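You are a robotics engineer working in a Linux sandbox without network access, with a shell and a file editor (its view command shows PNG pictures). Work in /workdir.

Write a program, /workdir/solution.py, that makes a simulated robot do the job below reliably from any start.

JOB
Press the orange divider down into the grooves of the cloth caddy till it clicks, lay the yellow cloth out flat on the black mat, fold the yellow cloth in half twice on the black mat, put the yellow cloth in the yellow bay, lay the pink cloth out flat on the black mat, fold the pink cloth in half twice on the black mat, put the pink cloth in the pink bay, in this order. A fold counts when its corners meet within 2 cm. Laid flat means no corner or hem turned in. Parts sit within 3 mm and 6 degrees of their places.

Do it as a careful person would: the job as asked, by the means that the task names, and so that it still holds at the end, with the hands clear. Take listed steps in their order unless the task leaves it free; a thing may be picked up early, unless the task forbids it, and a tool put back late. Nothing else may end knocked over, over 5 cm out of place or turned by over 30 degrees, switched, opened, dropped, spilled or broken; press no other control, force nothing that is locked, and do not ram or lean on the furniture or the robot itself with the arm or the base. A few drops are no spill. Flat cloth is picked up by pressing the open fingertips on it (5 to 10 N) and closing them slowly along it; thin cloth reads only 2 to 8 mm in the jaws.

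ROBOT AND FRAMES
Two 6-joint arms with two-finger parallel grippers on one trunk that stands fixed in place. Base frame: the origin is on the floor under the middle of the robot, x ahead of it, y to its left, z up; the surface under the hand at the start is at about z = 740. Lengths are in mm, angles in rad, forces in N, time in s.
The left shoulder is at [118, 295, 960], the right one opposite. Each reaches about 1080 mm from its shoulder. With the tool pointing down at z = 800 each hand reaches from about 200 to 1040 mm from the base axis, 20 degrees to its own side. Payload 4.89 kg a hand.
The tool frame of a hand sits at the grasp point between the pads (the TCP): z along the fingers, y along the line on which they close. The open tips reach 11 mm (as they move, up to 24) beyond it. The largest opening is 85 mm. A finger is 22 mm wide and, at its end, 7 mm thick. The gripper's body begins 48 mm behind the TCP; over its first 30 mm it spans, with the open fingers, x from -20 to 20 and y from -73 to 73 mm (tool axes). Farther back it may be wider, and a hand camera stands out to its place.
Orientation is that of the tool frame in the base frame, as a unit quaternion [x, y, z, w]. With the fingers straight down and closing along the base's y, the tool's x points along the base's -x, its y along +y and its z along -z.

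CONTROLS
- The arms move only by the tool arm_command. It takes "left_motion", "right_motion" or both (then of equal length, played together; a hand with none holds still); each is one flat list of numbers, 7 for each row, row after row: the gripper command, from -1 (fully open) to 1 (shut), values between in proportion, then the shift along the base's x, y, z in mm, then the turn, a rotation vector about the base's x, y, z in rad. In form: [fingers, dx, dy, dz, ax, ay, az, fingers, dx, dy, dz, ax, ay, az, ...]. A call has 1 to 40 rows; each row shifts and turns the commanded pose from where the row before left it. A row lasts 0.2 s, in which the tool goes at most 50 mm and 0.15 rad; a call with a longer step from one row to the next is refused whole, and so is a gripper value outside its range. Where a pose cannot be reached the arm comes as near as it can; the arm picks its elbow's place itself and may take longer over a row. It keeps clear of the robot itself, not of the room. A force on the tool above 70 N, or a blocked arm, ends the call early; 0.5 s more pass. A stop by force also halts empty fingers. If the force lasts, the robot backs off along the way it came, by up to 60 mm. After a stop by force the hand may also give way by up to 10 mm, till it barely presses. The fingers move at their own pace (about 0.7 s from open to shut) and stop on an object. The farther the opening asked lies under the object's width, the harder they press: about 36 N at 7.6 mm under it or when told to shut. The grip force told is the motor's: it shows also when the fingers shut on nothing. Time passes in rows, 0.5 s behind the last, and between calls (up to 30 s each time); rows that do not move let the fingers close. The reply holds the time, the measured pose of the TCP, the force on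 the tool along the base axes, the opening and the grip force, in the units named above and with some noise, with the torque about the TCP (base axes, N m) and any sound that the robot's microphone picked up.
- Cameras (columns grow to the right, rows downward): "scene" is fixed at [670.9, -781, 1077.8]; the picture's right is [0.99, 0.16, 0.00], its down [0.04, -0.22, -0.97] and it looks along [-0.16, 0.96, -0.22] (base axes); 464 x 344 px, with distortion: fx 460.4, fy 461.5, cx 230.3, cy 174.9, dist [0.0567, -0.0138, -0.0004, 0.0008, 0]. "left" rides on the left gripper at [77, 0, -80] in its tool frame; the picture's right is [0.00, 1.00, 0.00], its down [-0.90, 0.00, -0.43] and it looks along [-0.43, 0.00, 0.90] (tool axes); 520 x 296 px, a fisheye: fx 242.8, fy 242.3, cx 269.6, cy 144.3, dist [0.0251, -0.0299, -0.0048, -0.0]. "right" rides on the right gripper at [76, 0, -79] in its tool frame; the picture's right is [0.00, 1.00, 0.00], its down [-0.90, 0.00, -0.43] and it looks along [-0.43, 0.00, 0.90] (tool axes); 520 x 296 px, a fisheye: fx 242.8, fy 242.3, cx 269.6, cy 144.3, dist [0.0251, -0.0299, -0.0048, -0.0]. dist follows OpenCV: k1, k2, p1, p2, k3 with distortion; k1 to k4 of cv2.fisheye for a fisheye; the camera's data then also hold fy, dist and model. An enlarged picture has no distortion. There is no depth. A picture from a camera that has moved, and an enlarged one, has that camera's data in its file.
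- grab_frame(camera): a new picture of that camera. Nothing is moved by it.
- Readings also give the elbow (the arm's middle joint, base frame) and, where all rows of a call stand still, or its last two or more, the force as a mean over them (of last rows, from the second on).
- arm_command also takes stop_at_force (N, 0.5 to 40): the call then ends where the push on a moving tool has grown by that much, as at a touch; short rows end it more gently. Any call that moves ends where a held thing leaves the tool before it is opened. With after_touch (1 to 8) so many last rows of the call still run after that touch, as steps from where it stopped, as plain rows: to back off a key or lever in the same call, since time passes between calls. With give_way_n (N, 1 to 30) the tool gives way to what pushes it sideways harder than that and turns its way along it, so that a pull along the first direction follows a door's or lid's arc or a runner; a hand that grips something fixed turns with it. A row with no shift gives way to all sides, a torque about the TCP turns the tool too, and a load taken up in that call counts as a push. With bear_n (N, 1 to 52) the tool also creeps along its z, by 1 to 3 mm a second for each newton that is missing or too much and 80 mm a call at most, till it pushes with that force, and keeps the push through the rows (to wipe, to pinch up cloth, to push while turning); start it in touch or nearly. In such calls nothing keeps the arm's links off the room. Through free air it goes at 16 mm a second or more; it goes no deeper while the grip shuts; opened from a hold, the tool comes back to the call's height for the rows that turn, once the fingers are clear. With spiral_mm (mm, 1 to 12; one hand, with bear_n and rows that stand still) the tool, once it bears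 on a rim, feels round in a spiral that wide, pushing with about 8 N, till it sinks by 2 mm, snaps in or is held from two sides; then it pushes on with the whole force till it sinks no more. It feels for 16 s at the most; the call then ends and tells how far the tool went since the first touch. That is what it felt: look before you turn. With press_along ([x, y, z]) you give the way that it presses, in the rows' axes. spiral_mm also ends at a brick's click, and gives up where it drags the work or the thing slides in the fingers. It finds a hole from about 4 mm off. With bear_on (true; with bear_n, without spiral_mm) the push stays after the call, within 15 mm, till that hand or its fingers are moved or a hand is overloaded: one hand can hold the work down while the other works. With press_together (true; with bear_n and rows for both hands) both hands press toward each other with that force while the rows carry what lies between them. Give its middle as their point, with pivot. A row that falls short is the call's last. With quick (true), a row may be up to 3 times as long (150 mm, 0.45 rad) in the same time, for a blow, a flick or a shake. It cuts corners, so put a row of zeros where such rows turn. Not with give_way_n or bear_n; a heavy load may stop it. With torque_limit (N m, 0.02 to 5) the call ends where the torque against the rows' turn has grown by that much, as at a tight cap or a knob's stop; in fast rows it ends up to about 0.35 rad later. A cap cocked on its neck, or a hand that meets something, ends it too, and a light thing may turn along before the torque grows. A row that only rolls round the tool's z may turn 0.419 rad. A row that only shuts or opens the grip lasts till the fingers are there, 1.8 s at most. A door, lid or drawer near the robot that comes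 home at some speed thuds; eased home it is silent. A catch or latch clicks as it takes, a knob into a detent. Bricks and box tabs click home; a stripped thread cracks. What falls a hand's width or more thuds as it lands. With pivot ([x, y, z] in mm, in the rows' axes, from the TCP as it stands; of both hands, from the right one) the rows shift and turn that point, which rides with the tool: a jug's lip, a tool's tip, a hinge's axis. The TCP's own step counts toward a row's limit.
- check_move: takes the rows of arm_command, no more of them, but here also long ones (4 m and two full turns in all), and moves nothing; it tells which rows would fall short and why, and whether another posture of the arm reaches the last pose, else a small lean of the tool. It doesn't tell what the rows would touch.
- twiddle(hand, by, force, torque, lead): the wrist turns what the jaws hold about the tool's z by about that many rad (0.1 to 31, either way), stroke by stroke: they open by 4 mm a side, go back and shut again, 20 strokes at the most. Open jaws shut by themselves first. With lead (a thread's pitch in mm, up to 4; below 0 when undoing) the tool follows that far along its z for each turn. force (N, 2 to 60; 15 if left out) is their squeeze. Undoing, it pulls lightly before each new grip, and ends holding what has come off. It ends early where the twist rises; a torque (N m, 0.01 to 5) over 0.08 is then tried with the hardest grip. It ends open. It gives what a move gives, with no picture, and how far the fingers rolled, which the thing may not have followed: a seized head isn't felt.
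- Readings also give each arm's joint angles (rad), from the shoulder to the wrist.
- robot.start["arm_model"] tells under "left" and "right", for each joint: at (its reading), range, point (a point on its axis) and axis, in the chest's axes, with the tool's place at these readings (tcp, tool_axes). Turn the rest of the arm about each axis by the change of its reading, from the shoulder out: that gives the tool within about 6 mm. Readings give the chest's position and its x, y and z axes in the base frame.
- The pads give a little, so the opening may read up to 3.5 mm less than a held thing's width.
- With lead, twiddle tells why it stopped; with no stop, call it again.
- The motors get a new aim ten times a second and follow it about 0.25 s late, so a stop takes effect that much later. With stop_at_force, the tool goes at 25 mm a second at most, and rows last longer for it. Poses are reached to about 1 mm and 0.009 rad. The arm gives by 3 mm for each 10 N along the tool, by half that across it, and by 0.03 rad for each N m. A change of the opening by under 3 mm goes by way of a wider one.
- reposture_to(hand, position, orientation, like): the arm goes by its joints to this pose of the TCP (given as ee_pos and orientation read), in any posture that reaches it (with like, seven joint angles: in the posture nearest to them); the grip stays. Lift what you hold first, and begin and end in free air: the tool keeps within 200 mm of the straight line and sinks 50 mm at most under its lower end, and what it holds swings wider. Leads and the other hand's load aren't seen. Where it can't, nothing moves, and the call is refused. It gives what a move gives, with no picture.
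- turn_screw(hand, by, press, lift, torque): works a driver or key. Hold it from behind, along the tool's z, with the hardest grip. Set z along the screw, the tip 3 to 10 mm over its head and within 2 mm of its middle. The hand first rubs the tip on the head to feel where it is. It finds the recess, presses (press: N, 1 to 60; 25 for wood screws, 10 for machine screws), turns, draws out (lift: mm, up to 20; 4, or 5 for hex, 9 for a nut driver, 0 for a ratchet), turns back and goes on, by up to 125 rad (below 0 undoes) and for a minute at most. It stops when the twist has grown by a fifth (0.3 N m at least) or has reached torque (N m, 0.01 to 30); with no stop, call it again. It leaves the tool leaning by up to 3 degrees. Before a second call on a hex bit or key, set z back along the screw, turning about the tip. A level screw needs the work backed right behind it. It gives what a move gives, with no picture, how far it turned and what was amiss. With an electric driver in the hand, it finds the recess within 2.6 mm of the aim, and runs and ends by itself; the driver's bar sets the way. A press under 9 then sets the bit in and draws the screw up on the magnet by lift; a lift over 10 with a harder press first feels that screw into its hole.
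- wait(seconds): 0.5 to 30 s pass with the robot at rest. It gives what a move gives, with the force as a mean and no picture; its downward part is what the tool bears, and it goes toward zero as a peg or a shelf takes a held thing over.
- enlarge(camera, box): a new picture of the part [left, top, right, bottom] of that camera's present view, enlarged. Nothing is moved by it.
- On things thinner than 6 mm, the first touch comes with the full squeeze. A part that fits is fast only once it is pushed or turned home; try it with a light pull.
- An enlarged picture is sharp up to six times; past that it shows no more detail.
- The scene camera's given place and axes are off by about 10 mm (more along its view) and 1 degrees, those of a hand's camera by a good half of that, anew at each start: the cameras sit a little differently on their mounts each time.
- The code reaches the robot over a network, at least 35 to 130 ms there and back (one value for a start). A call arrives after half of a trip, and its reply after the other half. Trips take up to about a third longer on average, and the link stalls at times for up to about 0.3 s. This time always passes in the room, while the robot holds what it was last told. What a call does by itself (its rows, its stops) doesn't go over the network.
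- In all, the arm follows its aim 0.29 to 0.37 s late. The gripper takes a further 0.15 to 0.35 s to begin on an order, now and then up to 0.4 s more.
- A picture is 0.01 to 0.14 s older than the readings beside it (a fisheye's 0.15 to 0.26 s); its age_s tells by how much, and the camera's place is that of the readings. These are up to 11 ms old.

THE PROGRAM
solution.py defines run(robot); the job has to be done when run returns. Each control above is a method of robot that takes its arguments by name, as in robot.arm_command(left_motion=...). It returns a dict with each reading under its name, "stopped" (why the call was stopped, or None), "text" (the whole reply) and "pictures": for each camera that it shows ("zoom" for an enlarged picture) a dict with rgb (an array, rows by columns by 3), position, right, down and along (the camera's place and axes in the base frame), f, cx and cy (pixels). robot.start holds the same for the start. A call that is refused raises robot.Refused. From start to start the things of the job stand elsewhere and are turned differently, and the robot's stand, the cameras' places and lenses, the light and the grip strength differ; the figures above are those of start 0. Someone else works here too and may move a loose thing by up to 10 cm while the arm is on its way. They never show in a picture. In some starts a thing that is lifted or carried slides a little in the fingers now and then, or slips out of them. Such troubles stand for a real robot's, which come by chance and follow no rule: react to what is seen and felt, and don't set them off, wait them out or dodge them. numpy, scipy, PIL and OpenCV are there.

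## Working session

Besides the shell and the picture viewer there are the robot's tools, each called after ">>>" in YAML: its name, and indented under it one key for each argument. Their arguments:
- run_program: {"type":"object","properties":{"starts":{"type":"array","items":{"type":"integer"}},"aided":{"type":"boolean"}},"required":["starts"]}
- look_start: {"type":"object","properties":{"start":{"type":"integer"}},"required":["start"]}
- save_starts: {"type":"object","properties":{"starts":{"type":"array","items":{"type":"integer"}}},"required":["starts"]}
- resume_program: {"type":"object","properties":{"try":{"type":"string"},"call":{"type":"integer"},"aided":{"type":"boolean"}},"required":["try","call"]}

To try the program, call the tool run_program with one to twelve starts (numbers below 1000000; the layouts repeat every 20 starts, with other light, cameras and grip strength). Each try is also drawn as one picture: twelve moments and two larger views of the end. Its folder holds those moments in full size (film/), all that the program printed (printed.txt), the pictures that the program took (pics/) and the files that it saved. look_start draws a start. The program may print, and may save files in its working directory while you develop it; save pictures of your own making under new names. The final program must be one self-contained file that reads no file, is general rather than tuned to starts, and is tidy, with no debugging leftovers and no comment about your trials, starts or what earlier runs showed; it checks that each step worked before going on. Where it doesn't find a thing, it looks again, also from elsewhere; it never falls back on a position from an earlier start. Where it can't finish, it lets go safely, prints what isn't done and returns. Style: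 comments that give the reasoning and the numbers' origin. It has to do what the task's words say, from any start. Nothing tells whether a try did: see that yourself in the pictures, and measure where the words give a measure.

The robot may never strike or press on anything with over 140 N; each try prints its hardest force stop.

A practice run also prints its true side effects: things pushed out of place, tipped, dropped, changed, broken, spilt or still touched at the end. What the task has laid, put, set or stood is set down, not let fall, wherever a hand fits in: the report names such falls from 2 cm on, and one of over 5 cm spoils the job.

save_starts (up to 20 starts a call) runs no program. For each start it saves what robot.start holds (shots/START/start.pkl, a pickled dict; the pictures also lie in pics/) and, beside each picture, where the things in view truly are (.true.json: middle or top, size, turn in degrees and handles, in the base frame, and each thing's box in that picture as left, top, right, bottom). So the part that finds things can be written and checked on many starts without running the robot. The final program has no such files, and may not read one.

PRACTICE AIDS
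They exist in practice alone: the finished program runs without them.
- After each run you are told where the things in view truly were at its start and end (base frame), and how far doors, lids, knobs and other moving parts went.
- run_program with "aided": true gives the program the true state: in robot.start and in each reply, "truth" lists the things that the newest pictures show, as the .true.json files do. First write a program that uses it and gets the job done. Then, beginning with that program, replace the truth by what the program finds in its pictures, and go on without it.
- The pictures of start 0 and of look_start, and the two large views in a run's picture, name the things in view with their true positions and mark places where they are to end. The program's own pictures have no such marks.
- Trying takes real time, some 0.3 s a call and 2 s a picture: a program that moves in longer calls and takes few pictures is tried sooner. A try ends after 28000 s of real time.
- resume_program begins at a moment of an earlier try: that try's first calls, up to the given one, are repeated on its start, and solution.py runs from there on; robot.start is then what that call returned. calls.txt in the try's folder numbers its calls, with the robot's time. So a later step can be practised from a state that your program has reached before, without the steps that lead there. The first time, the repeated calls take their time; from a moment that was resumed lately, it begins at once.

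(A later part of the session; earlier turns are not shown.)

```bash
mkdir -p /workdir/dev && cd /workdir/dev && cat > base.py <<'EOF'
import math
import time
import numpy as np
import cv2
from scipy.spatial.transform import Rotation as Rot

DOWN = np.array([[-1.0, 0, 0], [0, 1, 0], [0, 0, -1]])

def tool_rot(yaw=0.0, lean=0.0, lean_dir=0.0):
    """fingers down, turned by yaw; then the fingers' tips lean by `lean` toward heading lean_dir"""
    R = Rot.from_rotvec([0, 0, yaw]).as_matrix() @ DOWN
    ax = np.array([math.sin(lean_dir), -math.cos(lean_dir), 0.0])
    return Rot.from_rotvec(ax * lean).as_matrix() @ R

def grip_cmd(width):
    return float(np.clip(1 - 2 * width / 85.0, -1, 1))

class Bot:
    def __init__(self, robot):
        self.robot = robot
        self.last = robot.start
        self.grip = {h: (grip_cmd(self.last[h + "_width"]) if self.last[h + "_gripper_force"] < 5 else 1.0) for h in ("left", "right")}
    def pos(self, h): return np.array(self.last[h + "_ee_pos"], float)
    def rot(self, h): return Rot.from_quat(self.last[h + "_orientation"]).as_matrix()
    def force(self, h): return np.array(self.last[h + "_ft_force"], float)
    def width(self, h): return self.last[h + "_width"]
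    def send(self, rows, **kw):
        t = time.time()
        args = {h + "_motion": [float(v) for r in rs for v in r] for h, rs in rows.items()}
        r = self.robot.arm_command(**args, **kw)
        for h, rs in rows.items(): self.grip[h] = rs[-1][0]
        self.last = r
        for h in rows:
            print(f"  [{r['time_s']:.1f}s real {time.time()-t:.1f}] {h} n={len(rows[h])} p={r[h+'_ee_pos']} F={r[h+'_ft_force']} w={r[h+'_width']} g={r[h+'_gripper_force']} stop={r['stopped']} pics={list(r.get('pictures',{}))}", {k:v for k,v in r.items() if 'sound' in k or 'hear' in k})
        return r
    def rows_to(self, h, p=None, R=None, width=None, step=45.0, turn=0.14, n=None):
        d = np.zeros(3) if p is None else np.array(p, float) - self.pos(h)
        a = np.zeros(3) if R is None else Rot.from_matrix(R @ self.rot(h).T).as_rotvec()
        g = self.grip[h] if width is None else grip_cmd(width)
        n = n or max(1, math.ceil(np.linalg.norm(d) / step), math.ceil(np.linalg.norm(a) / turn))
        return [[g, *(d / n), *(a / n)]] * n
    def move(self, h, p=None, R=None, width=None, step=45.0, turn=0.14, **kw):
        rows = self.rows_to(h, p, R, width, step, turn)
        for i in range(0, len(rows), 40):
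            r = self.send({h: rows[i:i + 40]}, **kw)
            if r["stopped"]: break
        return r
    def move2(self, L, Rr):
        n = max(len(self.rows_to("left", *L)), len(self.rows_to("right", *Rr)))
        return self.send({"left": self.rows_to("left", *L, n=n), "right": self.rows_to("right", *Rr, n=n)})
    def look(self, cam):
        t = time.time()
        r = self.robot.grab_frame(camera=cam)
        print(f"  look {cam} real {time.time()-t:.1f}")
        self.truth = {t["name"]: t for t in r.get("truth", [])} if isinstance(r.get("truth", []), list) else r.get("truth")
        return r["pictures"][cam]
    def zoom(self, cam, box):
        t = time.time()
        r = self.robot.enlarge(camera=cam, box=[int(v) for v in box])
        print(f"  zoom {cam} real {time.time()-t:.1f}")
        return r["pictures"]["zoom"]
EOF
cat > e1.py <<'EOF'

def run(robot):
    import os
    print(os.getcwd(), os.cpu_count())
    b = Bot(robot)
    print(robot.start.get("truth"))
    r = b.move2(([600, 670, 960], tool_rot(0)), ([650, -30, 960], tool_rot(0)))
    print(r["text"]); print(r.keys())
    r = robot.grab_frame(camera="left"); print(r["text"], r.keys(), r.get("truth"))
    b.look("right")
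    r = robot.enlarge(camera="left", box=[150, 20, 390, 260]); print(r["text"], {k: (v if k != "rgb" else v.shape) for k, v in r["pictures"]["zoom"].items()})
    b.zoom("left", [0, 0, 520, 296])
    b.zoom("left", [190, 50, 350, 170])
    b.zoom("right", [80, 20, 240, 180])
    b.move("right", [730, 0, 850], tool_rot(math.pi / 2))
    b.look("right")
    b.zoom("right", [220, 160, 320, 260])
    b.move("right", [730, 130, 850], tool_rot(math.pi / 2))
    b.look("right")
    b.zoom("right", [230, 60, 310, 140])
    b.look("scene")
    for h, pts in (("right", [(580, 180), (880, 180), (580, 480), (730, 330), (730, 180), (554, 568), (500, 400)]), ("left", [(880, 180), (900, 764), (828, 0), (900, -75), (930, 130), (1000, 330), (960, 330), (560, -75)])):
        for x, y in pts:
            base = np.array([60, 420 if h == "left" else -420])
            hd = math.atan2(y - base[1], x - base[0])
            for lean in (0, 0.5, 0.8):
                rows = b.rows_to(h, [x, y, 755], tool_rot(hd, lean, hd), n=1)
                r = robot.check_move(**{h + "_motion": [float(v) for v in rows[0]]})
                print(h, x, y, lean, r["text"])
    print(r.keys())
EOF
cat base.py e1.py > ../solution.py
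```

```text
(no output)
```

>>> run_program:
  starts: [0]
  aided: true

```text
start 0: the program ran to its end; ended at 13 s after 59 calls; force stops 0; side effects: none; picture: runs/002_start0/film.png
truly, at the start (base frame, mm): handled divider middle [620.0, -181.0, 788.0], turned 3.0 degrees; yellow cloth middle [630.0, 671.0, 755.0], its own corners [[554.0, 775.0, 747.0], [554.0, 568.0, 744.0], [705.0, 582.0, 741.0], [712.0, 776.0, 741.0]], 36% lying open; black mat top [730.0, 330.0, 740.0], turned 90.0 degrees; yellow bay top [828.0, 0.0, 744.0], turned 90.0 degrees; pink cloth middle [831.0, 671.0, 754.0], its own corners [[723.0, 769.0, 743.0], [744.0, 578.0, 741.0], [887.0, 573.0, 741.0], [900.0, 764.0, 741.0]], 37% lying open; pink bay top [632.0, 0.0, 744.0], turned 90.0 degrees; cloth caddy middle [730.0, 0.0, 760.0], turned -90.0 degrees; divider stand middle [620.0, -181.0, 751.0], turned 3.0 degrees
truly, at the end (base frame, mm): handled divider middle [620.0, -181.0, 788.0], turned 3.0 degrees; yellow cloth middle [630.0, 671.0, 755.0], its own corners [[554.0, 775.0, 747.0], [554.0, 568.0, 744.0], [705.0, 582.0, 741.0], [712.0, 776.0, 741.0]], 36% lying open; black mat top [730.0, 330.0, 740.0], turned 90.0 degrees; yellow bay top [828.0, 0.0, 744.0], turned 90.0 degrees; pink cloth middle [831.0, 671.0, 754.0], its own corners [[723.0, 769.0, 743.0], [744.0, 578.0, 741.0], [887.0, 573.0, 741.0], [900.0, 764.0, 741.0]], 37% lying open; pink bay top [632.0, 0.0, 744.0], turned 90.0 degrees; cloth caddy middle [730.0, 0.0, 760.0], turned -90.0 degrees; divider stand middle [620.0, -181.0, 751.0], turned 3.0 degrees
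left 828 0 0.5 left hand would fall short: row 1 (row 1: the arm would meet the other arm; short by 189.0 mm and 0.175 rad; no clear posture reaches the last pose from here)
left 828 0 0.8 left hand would fall short: row 1 (row 1: the arm would meet the other arm; short by 146.0 mm and 0.175 rad; no clear posture reaches the last pose from here; it does with the tool turned by [0.017, -0.227, 0.14] rad about the base axes)
left 900 -75 0 left hand would fall short: row 1 (row 1: the arm would meet the other arm; short by 306.0 mm and 0.209 rad; no clear posture reaches the last pose from here)
left 900 -75 0.5 left hand would fall short: row 1 (row 1: the arm would meet the other arm; short by 290.0 mm and 0.244 rad; no clear posture reaches the last pose from here)
left 900 -75 0.8 left hand would fall short: row 1 (row 1: the arm would meet the other arm; short by 260.0 mm and 0.297 rad; no clear posture reaches the last pose from here; it does with the tool turned by [-0.262, -0.454, 0.0] rad about the base axes)
left 930 130 0 left hand would fall short: row 1 (row 1: the arm would meet the other arm; short by 62.0 mm and 0.017 rad; another posture of the arm reaches the last pose)
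left 930 130 0.5 left hand would fall short: row 1 (row 1: the arm would meet the other arm; short by 67.0 mm and 0.052 rad; no clear posture reaches the last pose from here; it does with the tool turned by [-0.209, 0.07, -0.122] rad about the base axes)
left 930 130 0.8 left hand would fall short: row 1 (row 1: the arm would meet the other arm; short by 58.0 mm and 0.087 rad; no clear posture reaches the last pose from here; it does with the tool turned by [-0.175, 0.052, -0.192] rad about the base axes)
left 1000 330 0 left hand would fall short: row 1 (row 1: joint 3 at its end (1 is at the shoulder); short by 22.0 mm and 0.0 rad; no clear posture reaches the last pose from here; it does with the tool turned by [-0.052, -0.524, 0.0] rad about the base axes)
left 1000 330 0.5 every row is in reach
left 1000 330 0.8 every row is in reach
left 960 330 0 every row is in reach
left 960 330 0.5 every row is in reach
left 960 330 0.8 every row is in reach
left 560 -75 0 left hand would fall short: row 1 (row 1: the arm would meet the other arm; short by 204.0 mm and 0.209 rad; another posture of the arm reaches the last pose)
left 560 -75 0.5 every row is in reach
left 560 -75 0.8 every row is in reach
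dict_keys(['stopped', 'text', 'every row is in reach', 'truth', 'pictures'])
```

```bash
cd /workdir; ls -R runs/002_start0 | head -80; cut -c1-420 runs/002_start0/printed.txt | head -90
```

```text
runs/002_start0:
calls.txt
film
film.png
pics
printed.txt
solution.py

runs/002_start0/film:
00_0s.png
01_0s.png
02_6s.png
03_6s.png
04_6s.png
05_6s.png
06_9s.png
07_9s.png
08_9s.png
09_9s.png
10_13s.png
11_13s.png

runs/002_start0/pics:
000_left.json
000_left.png
000_right.json
000_right.png
000_scene.json
000_scene.png
002_left.json
002_left.png
003_right.json
003_right.png
004_zoom.json
004_zoom.png
005_zoom.json
005_zoom.png
006_zoom.json
006_zoom.png
007_zoom.json
007_zoom.png
010_right.json
010_right.png
011_zoom.json
011_zoom.png
013_right.json
013_right.png
014_zoom.json
014_zoom.png
015_scene.json
015_scene.png
/workdir/runs/002_start0 2
[{'name': 'handled divider', 'centre': [620.0, -181.0, 788.0], 'size': [188.0, 14.0, 89.0], 'yaw': 3.0, 'tilt': 0, 'foot_top_z': [744.0, 833.0]}, {'name': 'yellow cloth', 'centre': [630.0, 671.0, 755.0], 'corners': [[554.0, 775.0, 747.0], [554.0, 568.0, 744.0], [705.0, 582.0, 741.0], [712.0, 776.0, 741.0]], 'top_z': 796.0, 'own_corners': [[554.0, 775.0, 747.0], [554.0, 568.0, 744.0], [705.0, 582.0, 741.0], [712.0, 77
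  [2.1s real 2.4] left n=7 p=[600.1, 669.6, 960.1] F=[-1.4, 0.0, 1.1] w=85.0 g=0.2 stop=None pics=[] {}
  [2.1s real 2.4] right n=7 p=[649.2, -29.3, 960.8] F=[0.8, 1.1, 1.1] w=85.3 g=0.1 stop=None pics=[] {}
time_s: 2.1
left_ee_pos: [600.1, 669.6, 960.1]
left_orientation: [0.0, 1.0, -0.001, -0.001]
left_ft_force: [-1.4, 0.0, 1.1]
left_wrist_torque: [0.0, -0.02, 0.0]
left_width: 85.0
left_gripper_force: 0.2
left_joint angles: [-0.66, 0.297, 0.0, 1.705, 2.0, 1.571, -0.661]
left_elbow: [162.8, 492.4, 1364.2]
right_ee_pos: [649.2, -29.3, 960.8]
right_orientation: [0.0, 1.0, 0.001, 0.0]
right_ft_force: [0.8, 1.1, 1.1]
right_wrist_torque: [0.03, -0.01, 0.0]
right_width: 85.3
right_gripper_force: 0.1
right_joint angles: [0.394, 0.548, 0.0, 1.335, 1.883, 1.571, 0.394]
right_elbow: [263.4, -331.8, 1324.4]
left joints allow a turn about the tool's z of: [2.269, -3.665]
right joints allow a turn about the tool's z of: [2.618, -3.316]
chest position: [-0.2, -0.1, 960.0]
chest axes: [[1.0, 0.0, 0.0002], [0.0, 1.0, 0.0002], [-0.0002, -0.0002, 1.0]]
dict_keys(['stopped', 'text', 'time_s', 'left_ee_pos', 'left_orientation', 'left_ft_force', 'left_wrist_torque', 'left_width', 'left_gripper_force', 'left_joint angles', 'left_elbow', 'right_ee_pos', 'right_orientation', 'right_ft_force', 'right_wrist_torque', 'right_width', 'right_gripper_force', 'right_joint angles', 'right_elbow', "left joints allow a turn about the tool's z of", "right joints allow a turn about t
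taken dict_keys(['stopped', 'text', 'taken', 'truth', 'pictures']) [{'name': 'handled divider', 'centre': [620.0, -181.0, 788.0], 'size': [188.0, 14.0, 89.0], 'yaw': 3.0, 'tilt': 0, 'foot_top_z': [744.0, 833.0]}, {'name': 'yellow cloth', 'centre': [630.0, 671.0, 755.0], 'corners': [[554.0, 775.0, 747.0], [554.0, 568.0, 744.0], [705.0, 582.0, 741.0], [712.0, 776.0, 741.0]], 'top_z': 796.0, 'own_corners': [[554.0, 775.
  look right real 1.3
1.80 times; it has an f, cx and cy of its own {'position': array([ 524.5,  668.3, 1039.4]), 'right': array([ 8.e-04,  1.e+00, -6.e-04]), 'down': array([ 9.026e-01, -4.000e-04,  4.305e-01]), 'along': array([ 4.305e-01, -9.000e-04, -9.026e-01]), 'f': 436.6, 'cx': 258.8, 'cy': 271.0, 'age_s': 0.198, 'rgb': (520, 520, 3)}
  zoom left real 1.0
  zoom left real 1.1
  zoom right real 1.0
  [5.8s real 3.3] right n=12 p=[730.5, -1.2, 849.3] F=[-0.1, 0.7, 0.1] w=85.3 g=0.0 stop=None pics=[] {}
  look right real 1.8
  zoom right real 1.0
  [8.2s real 2.0] right n=3 p=[730.1, 128.4, 849.4] F=[-2.0, 0.6, 0.7] w=85.3 g=0.1 stop=None pics=[] {}
  look right real 1.2
  zoom right real 1.0
  look scene real 0.7
right 580 180 0 every row is in reach
right 580 180 0.5 every row is in reach
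right 580 180 0.8 every row is in reach
right 880 180 0 right hand would fall short: row 1 (row 1: joint 3 at its end (1 is at the shoulder); short by 115.0 mm and 0.593 rad; no clear posture reaches the last pose from here)
right 880 180 0.5 every row is in reach
right 880 180 0.8 every row is in reach
right 580 480 0 right hand would fall short: row 1 (row 1: joint 3 at its end (1 is at the shoulder); short by 229.0 mm and 0.297 rad; no clear posture reaches the last pose from here)
right 580 480 0.5 right hand would fall short: row 1 (row 1: joint 3 at its end (1 is at the shoulder); short by 23.0 mm and 0.035 rad; no clear posture reaches the last pose from here)
right 580 480 0.8 every row is in reach
right 730 330 0 right hand would fall short: row 1 (row 1: joint 3 at its end (1 is at the shoulder); short by 129.0 mm and 0.419 rad; no clear posture reaches the last pose from here)
right 730 330 0.5 every row is in reach
right 730 330 0.8 every row is in reach
right 730 180 0 every row is in reach
right 730 180 0.5 every row is in reach
right 730 180 0.8 every row is in reach
right 554 568 0 right hand would fall short: row 1 (row 1: joint 3 at its end (1 is at the shoulder); short by 326.0 mm and 0.314 rad; no clear posture reaches the last pose from here)
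right 554 568 0.5 right hand would fall short: row 1 (row 1: joint 3 at its end (1 is at the shoulder); short by 177.0 mm and 0.244 rad; no clear posture reaches the last pose from here)
right 554 568 0.8 right hand would fall short: row 1 (row 1: joint 3 at its end (1 is at the shoulder); short by 83.0 mm and 0.157 rad; no clear posture reaches the last pose from here)
right 500 400 0 right hand would fall short: row 1 (row 1: joint 3 at its end (1 is at the shoulder); short by 11.0 mm and 0.017 rad; no clear posture reaches the last pose from here; it does with the tool turned by [0.506, 0.157, 0.0] rad about the base axes)
right 500 400 0.5 every row is in reach
right 500 400 0.8 every row is in reach
left 880 180 0 left hand would fall short: row 1 (row 1: the arm would meet the other arm; short by 14.0 mm and 0.0 rad; no clear posture reaches the last pose from here; it does with the tool turned by [-0.244, 0.07, 0.0] rad about the base axes)
left 880 180 0.5 left hand would fall short: row 1 (row 1: the arm would meet the other arm; short by 12.0 mm and 0.017 rad; no clear posture reaches the last pose from here; it does with the tool turned by [-0.227, 0.07, -0.122] rad about the base axes)
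left 880 180 0.8 every row is in reach
left 900 764 0 every row is in reach
left 900 764 0.5 every row is in reach
left 900 764 0.8 every row is in reach
left 828 0 0 left hand would fall short: row 1 (row 1: the arm would meet the other arm; short by 227.0 mm and 0.157 rad; no clear posture reaches the last pose from here)
left 828 0 0.5 left hand would fall short: row 1 (row 1: the arm would meet the other arm; short by 189.0 mm and 0.175 rad; no clear posture reaches the last pose from here)
left 828 0 0.8 left hand would fall short: row 1 (row 1: the arm would meet the other arm; short by 146.0 mm and 0.175 rad; no clear posture reaches the last pose from here; it does with the tool turned by [0.017, -0.227, 0.14] rad about the base axes)
left 900 -75 0 left hand would fall short: row 1 (row 1: the arm would meet the other arm; short by 306.0 mm and 0.209 rad; no clear posture reaches the last pose from here)
left 900 -75 0.5 left hand would fall short: row 1 (row 1: the arm would meet the other arm; short by 290.0 mm and 0.244 rad; no clear posture reaches the last pose from here)
left 900 -75 0.8 left hand would fall short: row 1 (row 1: the arm would meet the other arm; short by 260.0 mm and 0.297 rad; no clear posture reaches the last pose from here; it does with the tool turned by [-0.262, -0.454, 0.0] rad about the base axes)
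left 930 130 0 left hand would fall short: row 1 (row 1: the arm would meet the other arm; short by 62.0 mm and 0.017 rad; another posture of the arm reaches the last pose)
left 930 130 0.5 left hand would fall short: row 1 (row 1: the arm would meet the other arm; short by 67.0 mm and 0.052 rad; no clear posture reaches the last pose from here; it does with the tool turned by [-0.209, 0.07, -0.122] rad about the base axes)
left 930 130 0.8 left hand would fall short: row 1 (row 1: the arm would meet the other arm; short by 58.0 mm and 0.087 rad; no clear posture reaches the last pose from here; it does with the tool turned by [-0.175, 0.052, -0.192] rad about the base axes)
left 1000 330 0 left hand would fall short: row 1 (row 1: joint 3 at its end (1 is at the shoulder); short by 22.0 mm and 0.0 rad; no clear posture reaches the last pose from here; it does with the tool turned by [-0.052, -0.524, 0.0] rad about the base axes)
left 1000 330 0.5 every row is in reach
left 1000 330 0.8 every row is in reach
left 960 330 0 every row is in reach
left 960 330 0.5 every row is in reach
left 960 330 0.8 every row is in reach
left 560 -75 0 left hand would fall short: row 1 (row 1: the arm would meet the other arm; short by 204.0 mm and 0.209 rad; another posture of the arm reaches the last pose)
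left 560 -75 0.5 every row is in reach
left 560 -75 0.8 every row is in reach
dict_keys(['stopped', 'text', 'every row is in reach', 'truth', 'pictures'])
```

View /workdir/runs/002_start0/film.png

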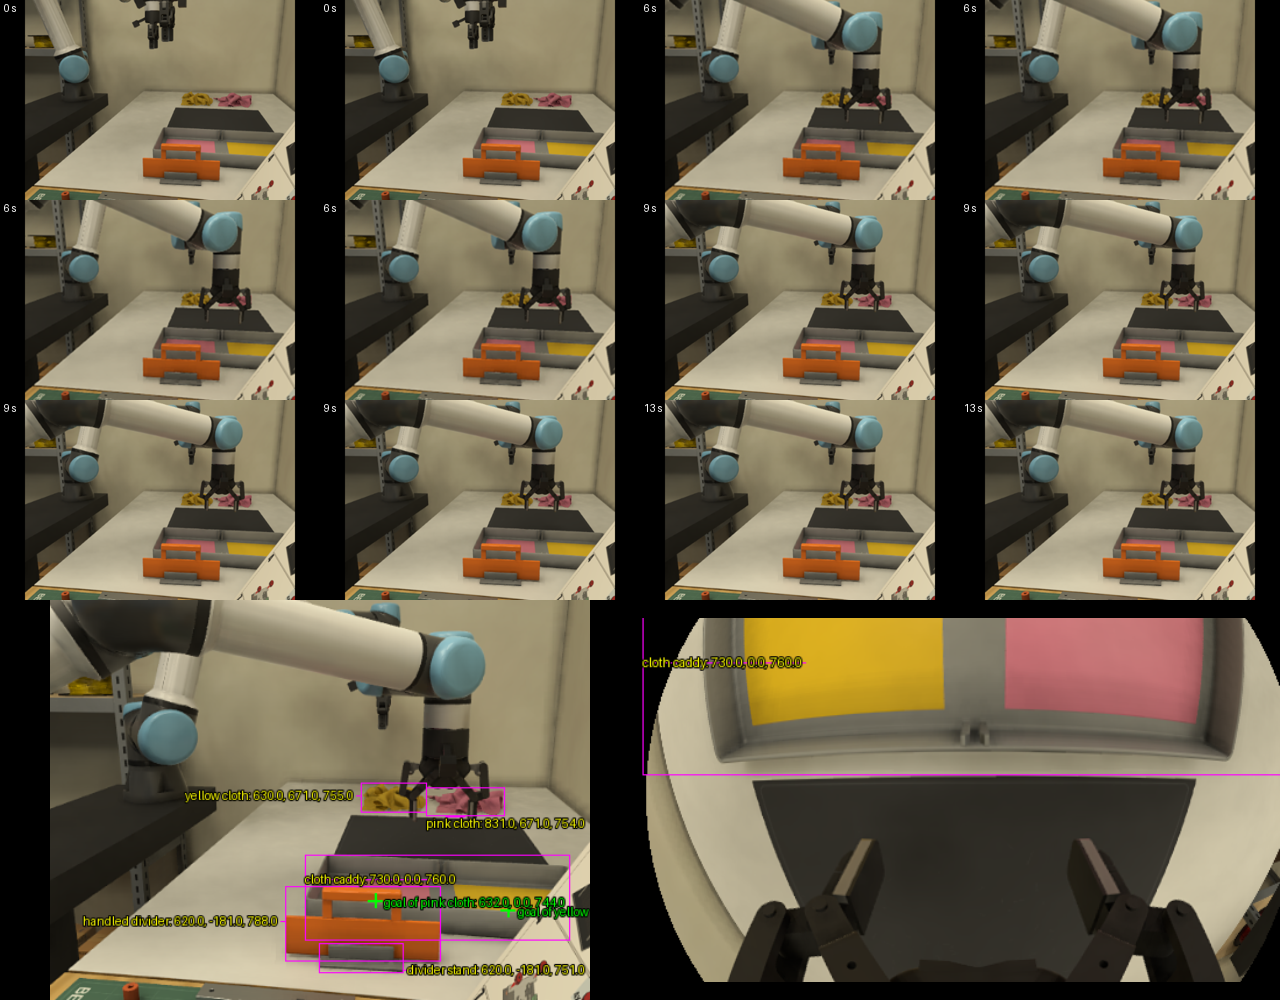

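```bash
cd /workdir/dev && cat > mont.py <<'EOF'
import sys, cv2, numpy as np, glob, os
def montage(files, out, cols=3, w=520, h=None):
    ims = []
    for f in files:
        im = cv2.imread(f) if isinstance(f, str) else f
        s = w / im.shape[1]
        if h and im.shape[0] * s > h: s = h / im.shape[0]
        im = cv2.resize(im, None, fx=s, fy=s, interpolation=cv2.INTER_AREA if s < 1 else cv2.INTER_CUBIC)
        if isinstance(f, str): cv2.putText(im, os.path.basename(f)[:-4], (4, 14), 0, 0.45, (0, 255, 0), 1)
        ims.append(im[:, :w])
    rows = []
    for i in range(0, len(ims), cols):
        r = ims[i:i + cols]
        H = max(x.shape[0] for x in r)
        r = [np.pad(x, ((0, H - x.shape[0]), (0, w - x.shape[1]), (0, 0))) for x in r]
        r += [np.zeros_like(r[0])] * (cols - len(r))
        rows.append(np.hstack(r))
    cv2.imwrite(out, np.vstack(rows))
if __name__ == "__main__":
    cols, w = int(sys.argv[1]), int(sys.argv[2])
    montage(sys.argv[3:], "/workdir/dev/m.png", cols, w, w)
EOF
python3 mont.py 3 520 ../runs/002_start0/pics/0{04_zoom,07_zoom,11_zoom,14_zoom,06_zoom,05_zoom,02_left,03_right,10_right}.png; cat ../runs/002_start0/pics/00[4567]_zoom.json; cat ../runs/002_start0/calls.txt | head -20
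```

```text
{"position": [524.5, 668.3, 1039.4], "right": [0.0008, 1.0, -0.0006], "down": [0.9026, -0.0004, 0.4305], "along": [0.4305, -0.0009, -0.9026], "f": 436.6, "cx": 258.8, "cy": 271.0, "age_s": 0.198}{"position": [524.6, 668.4, 1039.2], "right": [0.0007, 1.0, -0.0006], "down": [0.9026, -0.0004, 0.4305], "along": [0.4305, -0.0009, -0.9026], "f": 121.2, "cx": 259.8, "cy": 259.8, "age_s": 0.208}{"position": [524.5, 668.3, 1039.2], "right": [0.0007, 1.0, -0.0005], "down": [0.9026, -0.0004, 0.4306], "along": [0.4306, -0.0008, -0.9026], "f": 722.8, "cx": 258.4, "cy": 373.3, "age_s": 0.208}{"position": [571.6, -29.6, 1039.1], "right": [0.0001, 1.0, -0.0003], "down": [0.9021, 0.0, 0.4316], "along": [0.4316, -0.0003, -0.9021], "f": 511.0, "cx": 582.7, "cy": 403.2, "age_s": 0.227}1 2.1 s arm_command
2 2.2 s grab_frame
3 2.3 s grab_frame
4 2.4 s enlarge
5 2.5 s enlarge
6 2.6 s enlarge
7 2.7 s enlarge
8 5.8 s arm_command
9 5.9 s grab_frame
10 6.0 s enlarge
11 8.2 s arm_command
12 8.3 s grab_frame
13 8.4 s enlarge
14 8.5 s grab_frame
15 8.6 s check_move
16 8.7 s check_move
17 8.8 s check_move
18 8.9 s check_move
19 9.0 s check_move
20 9.1 s check_move
```

View /workdir/dev/m.png

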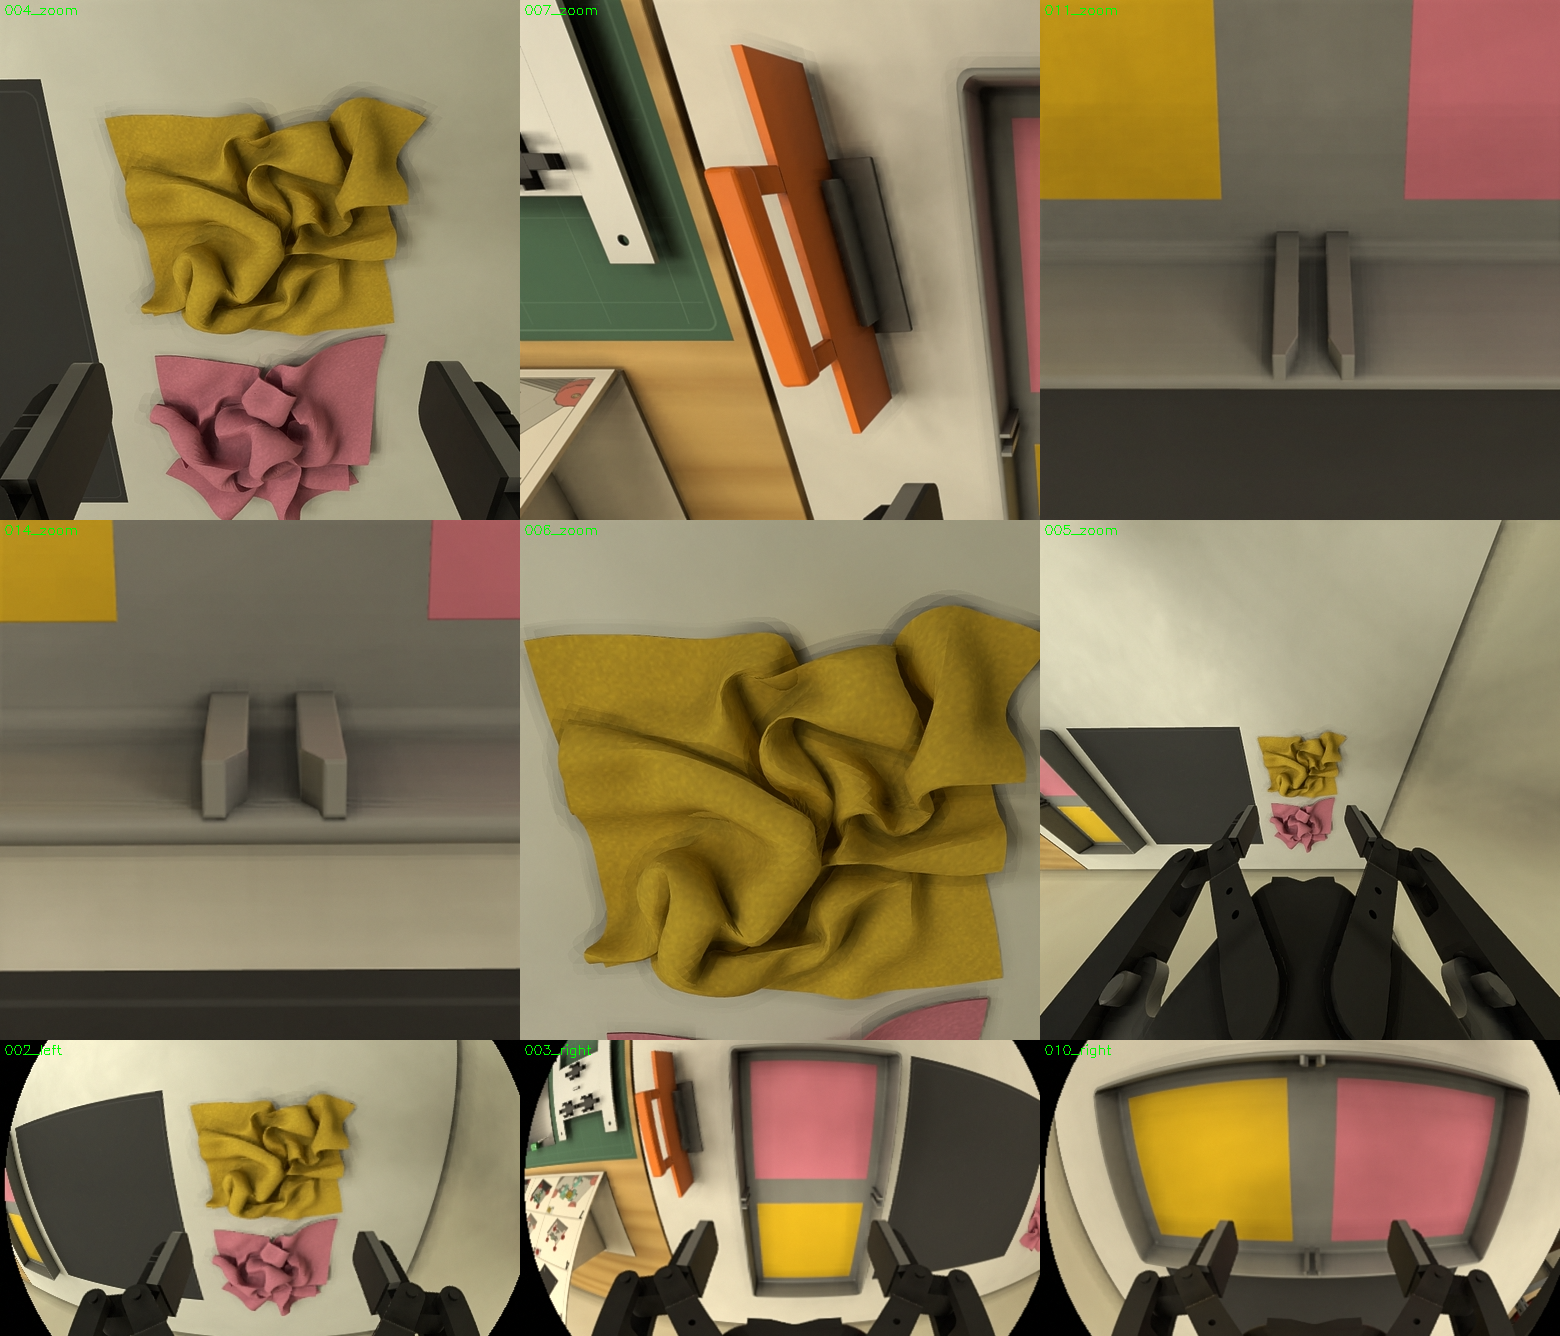

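```bash
cd /workdir/dev && python3 - <<'EOF'
s=open('base.py').read()
s+='''
def project(pic, P):
    d = np.atleast_2d(np.array(P, float)) - pic["position"]
    x, y, z = d @ pic["right"], d @ pic["down"], d @ pic["along"]
    if pic.get("model") == "fisheye":
        r = np.hypot(x, y) + 1e-9
        th = np.arctan2(r, z); k = pic["dist"]
        s = th * (1 + k[0] * th**2 + k[1] * th**4 + k[2] * th**6 + k[3] * th**8) / r
        u, v = x * s, y * s
    else:
        u, v = x / z, y / z
        if pic.get("model") == "radial":
            k = pic["dist"]; r2 = u * u + v * v
            s = 1 + k[0] * r2 + k[1] * r2 * r2
            u, v = u * s, v * s
    return np.stack([pic["cx"] + pic["f"] * u, pic["cy"] + pic.get("fy", pic["f"]) * v], -1)

_SC = {}
def side(b, P, half=200):
    if "p" not in _SC: _SC["p"] = b.look("scene")
    pic = _SC["p"]
    u, v = project(pic, P)[0]
    r = half * pic["f"] / ((np.array(P) - pic["position"]) @ pic["along"])
    rr = b.robot.enlarge(camera="scene", box=[int(max(0, u - r)), int(max(0, v - r)), int(min(464, u + r)), int(min(344, v + r))])
    tr(rr)

def tr(r, names=("yellow cloth",)):
    for t in r.get("truth", []):
        if t["name"] in NAMES:
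            if "own_corners" in t: print("   TRUE", t["name"], np.array(t["own_corners"]).astype(int).tolist(), "top", t["top_z"], "open", t["lies_open"], {k: v for k, v in t.items() if k not in ("name", "own_corners", "top_z", "lies_open", "corners")})
            else: print("   TRUE", t)
NAMES = ["yellow cloth"]
def tip(w):
    s = w / 2 / 57 - 0.087
    return 11 + 57 * (math.sqrt(1 - s * s) - math.cos(math.radians(41))) * 13 / 13.8
def still(b, h, n=2, width=None, **kw):
    g = b.grip[h] if width is None else grip_cmd(width)
    return b.send({h: [[g, 0, 0, 0, 0, 0, 0]] * n}, **kw)
def hzoom(b, h, box=(150, 20, 390, 260)):
    r = b.robot.enlarge(camera=h, box=list(box)); tr(r)
    b.truth = {t["name"]: t for t in r.get("truth", [])}
    return r["pictures"]["zoom"]
'''
s=s.replace("""pics={list(r.get('pictures',{}))}", {k:v for k,v in r.items() if 'sound' in k or 'hear' in k})""","""T={r[h+'_wrist_torque']}", {k:v for k,v in r.items() if not (k.startswith(('left','right','chest')) or k in ('stopped','text','time_s','truth','pictures'))} or '')""")
s=s.replace("""        print(f"  look {cam} real {time.time()-t:.1f}")\n""","").replace("""        print(f"  zoom {cam} real {time.time()-t:.1f}")\n""","")
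open('base.py','w').write(s)
EOF
cat > e2.py <<'EOF'

def run(robot):
    b = Bot(robot)
    T = {t["name"]: t for t in robot.start["truth"]}
    NAMES[:] = ["handled divider", "cloth caddy"]
    d = T["handled divider"]; c = d["centre"]; yaw = math.radians(d["yaw"])
    b.move("right", [c[0], c[1], 900], tool_rot(yaw), 50)
    b.move("right", [c[0], c[1], 828], tool_rot(yaw), step=25)
    still(b, "right", 1, 0); still(b, "right", 2)
    hzoom(b, "right", (120, 0, 416, 296))
    b.move("right", [c[0], c[1], 860], tool_rot(yaw), step=10)
    b.move("right", [c[0], c[1], 900], tool_rot(yaw), step=25)
    b.move("right", [730, 0, 900], tool_rot(math.pi / 2), step=25, turn=0.1)
    b.move("right", [730, 0, 872], tool_rot(math.pi / 2), step=15)
    hzoom(b, "right", (120, 0, 416, 296))
    side(b, [730, 0, 800], 120)
    b.move("right", [730, 0, 820], tool_rot(math.pi / 2), step=3, stop_at_force=5)
    side(b, [730, 0, 800], 120)
    for f in (10, 15, 20, 25, 30):
        r = still(b, "right", 6, bear_n=f)
        tr(robot.grab_frame(camera="scene"))
    print(r["text"])
    still(b, "right", 1, 50)
    b.move("right", [730, 0, 900])
    hzoom(b, "right", (120, 0, 416, 296))
    b.move("right", [500, -250, 1000], tool_rot(0.5))
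    NAMES[:] = ["yellow cloth"]
    # pinch the corner
    p = np.array([554 + 15, 568 + 15.0])
    R = tool_rot(math.pi / 4)
    b.move("left", [*p, 820], R, 30)
    b.move("left", [*p, 775], R, step=20)
    hzoom(b, "left", (200, 120, 340, 260))
    b.move("left", [*p, 755], R, step=2, stop_at_force=3)
    still(b, "left", 4, bear_n=7)
    hzoom(b, "left", (200, 120, 340, 260))
    b.send({"left": [[grip_cmd(w), 0, 0, 0, 0, 0, 0] for w in (26, 22, 18, 14, 10, 6, 0, 0)]}, bear_n=7)
    hzoom(b, "left", (200, 120, 340, 260))
    b.move("left", [*p, 800], R, step=10)
    hzoom(b, "left", (200, 120, 340, 260))
    side(b, [*p, 780], 100)
    b.move("left", [580, 400, 900], R, step=20)
    side(b, [600, 500, 800], 200)
    hzoom(b, "left", (120, 0, 416, 296))
    b.move("left", [595, 195, 780], R, step=20)
    side(b, [650, 330, 800], 200)
    still(b, "left", 1, 40)
    b.move("left", [595, 195, 850], R, step=20)
    b.move("left", [680, 350, 1080], tool_rot(0), 85)
    hzoom(b, "left", (120, 0, 416, 296))
EOF
cat base.py e2.py > ../solution.py
```

```text
(no output)
```

>>> run_program:
  starts: [0]
  aided: true

```text
start 0: the program ran to its end; ended at 60 s after 48 calls; force stops 0; side effects: none; picture: runs/003_start0/film.png
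truly, at the start (base frame, mm): handled divider middle [620.0, -181.0, 788.0], turned 3.0 degrees; yellow cloth middle [630.0, 671.0, 755.0], its own corners [[554.0, 775.0, 747.0], [554.0, 568.0, 744.0], [705.0, 582.0, 741.0], [712.0, 776.0, 741.0]], 36% lying open; black mat top [730.0, 330.0, 740.0], turned 90.0 degrees; yellow bay top [828.0, 0.0, 744.0], turned 90.0 degrees; pink cloth middle [831.0, 671.0, 754.0], its own corners [[723.0, 769.0, 743.0], [744.0, 578.0, 741.0], [887.0, 573.0, 741.0], [900.0, 764.0, 741.0]], 37% lying open; pink bay top [632.0, 0.0, 744.0], turned 90.0 degrees; cloth caddy middle [730.0, 0.0, 760.0], turned -90.0 degrees; divider stand middle [620.0, -181.0, 751.0], turned 3.0 degrees
truly, at the end (base frame, mm): handled divider middle [731.0, 0.0, 789.0], turned 90.0 degrees; yellow cloth middle [612.0, 361.0, 747.0], its own corners [[436.0, 454.0, 749.0], [545.0, 291.0, 743.0], [596.0, 336.0, 741.0], [730.0, 519.0, 741.0]], 65% lying open; black mat top [730.0, 330.0, 740.0], turned 90.0 degrees; yellow bay top [829.0, 0.0, 744.0], turned 90.0 degrees; pink cloth middle [831.0, 671.0, 754.0], its own corners [[723.0, 769.0, 743.0], [744.0, 578.0, 741.0], [887.0, 573.0, 741.0], [900.0, 764.0, 741.0]], 37% lying open; pink bay top [633.0, 0.0, 744.0], turned 90.0 degrees; carriage plate middle [540.0, -370.0, 762.0], turned -90.0 degrees; silicone spacer middle [380.0, -305.0, 749.0], turned -90.0 degrees; divider stand middle [620.0, -181.0, 751.0], turned 3.0 degrees; silicone spacer middle [392.0, -355.0, 749.0], turned -90.0 degrees; silicone spacer middle [380.0, -405.0, 749.0], turned -90.0 degrees; silicone spacer middle [392.0, -455.0, 749.0], turned -90.0 degrees; belt clamp middle [380.0, -530.0, 749.0], turned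 -96.0 degrees; cloth caddy middle [731.0, 0.0, 760.0], turned -90.0 degrees; heated bed middle [540.0, -585.0, 760.0], turned -90.0 degrees; bearing clip middle [380.0, -600.0, 752.0], turned -85.0 degrees
10 p=[569.8, 583.9, 765.4] F=[0.6, -0.5, 0.5] w=30.3 g=0.1 stop=stopped in row 7 (left hand): the force on the tool changed by as much as was asked; the commanded pose now lies on the row's line, as far along as the tool got T=[0.03, -0.01, 0.0] {'stopped in row 7 (left hand)': "the force on the tool changed by as much as was asked; the commanded pose now lies on the row's line, as far along as the tool got"}
  [42.1s real 3.9] left n=4 p=[569.7, 584.0, 765.0] F=[1.2, -0.1, 7.4] w=30.2 g=1.0 stop=None T=[0.08, 0.01, 0.0] 
   TRUE yellow cloth [[554, 775, 747], [553, 568, 741], [705, 582, 741], [712, 776, 741]] top 796.0 open 0.36 {'centre': [630.0, 671.0, 755.0]}
  [46.1s real 13.1] left n=8 p=[569.6, 584.0, 765.7] F=[0.1, 0.3, 7.1] w=1.2 g=35.8 stop=None T=[-0.01, 0.0, 0.02] 
   TRUE yellow cloth [[553, 775, 747], [555, 564, 741], [709, 583, 741], [712, 776, 741]] top 793.0 open 0.37 {'centre': [628.0, 670.0, 755.0]}
  [47.8s real 11.3] left n=4 p=[568.4, 582.7, 797.2] F=[0.1, 0.7, 0.5] w=1.2 g=36.0 stop=None T=[-0.01, 0.02, 0.02] 
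   TRUE yellow cloth [[553, 775, 747], [538, 562, 743], [712, 584, 741], [712, 776, 741]] top 805.0 open 0.39 {'centre': [626.0, 669.0, 756.0]}
   TRUE yellow cloth [[553, 775, 747], [538, 562, 743], [712, 584, 741], [712, 776, 741]] top 804.0 open 0.39 {'centre': [626.0, 669.0, 756.0]}
  [50.9s real 20.2] left n=11 p=[579.5, 399.3, 900.2] F=[0.2, 0.1, -0.1] w=1.2 g=36.0 stop=None T=[-0.06, 0.02, 0.0] 
   TRUE yellow cloth [[439, 584, 751], [581, 370, 786], [610, 389, 741], [731, 637, 741]] top 902.0 open 0.55 {'centre': [603.0, 500.0, 778.0]}
   TRUE yellow cloth [[439, 584, 751], [578, 366, 788], [609, 390, 741], [731, 637, 741]] top 902.0 open 0.55 {'centre': [603.0, 500.0, 778.0]}
  [54.2s real 16.7] left n=12 p=[595.2, 197.0, 778.9] F=[0.5, -0.2, 0.2] w=1.2 g=35.8 stop=None T=[-0.02, -0.02, -0.01] 
   TRUE yellow cloth [[436, 454, 749], [546, 290, 743], [596, 336, 741], [730, 519, 741]] top 785.0 open 0.64 {'centre': [612.0, 362.0, 749.0]}
  [55.9s real 4.3] left n=1 p=[595.3, 197.3, 779.0] F=[0.2, 0.5, -0.6] w=40.0 g=0.1 stop=None T=[0.0, 0.01, 0.0] 
  [57.4s real 1.5] left n=4 p=[596.1, 194.0, 850.8] F=[-0.8, 0.2, 0.7] w=40.0 g=0.0 stop=None T=[0.02, 0.0, 0.0] 
  [59.5s real 1.5] left n=7 p=[679.5, 352.1, 1079.2] F=[-0.6, -1.5, -0.6] w=85.2 g=0.1 stop=None T=[0.02, -0.02, 0.03] 
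   TRUE yellow cloth [[436, 454, 749], [545, 291, 743], [596, 336, 741], [730, 519, 741]] top 771.0 open 0.65 {'centre': [612.0, 361.0, 747.0]}
```

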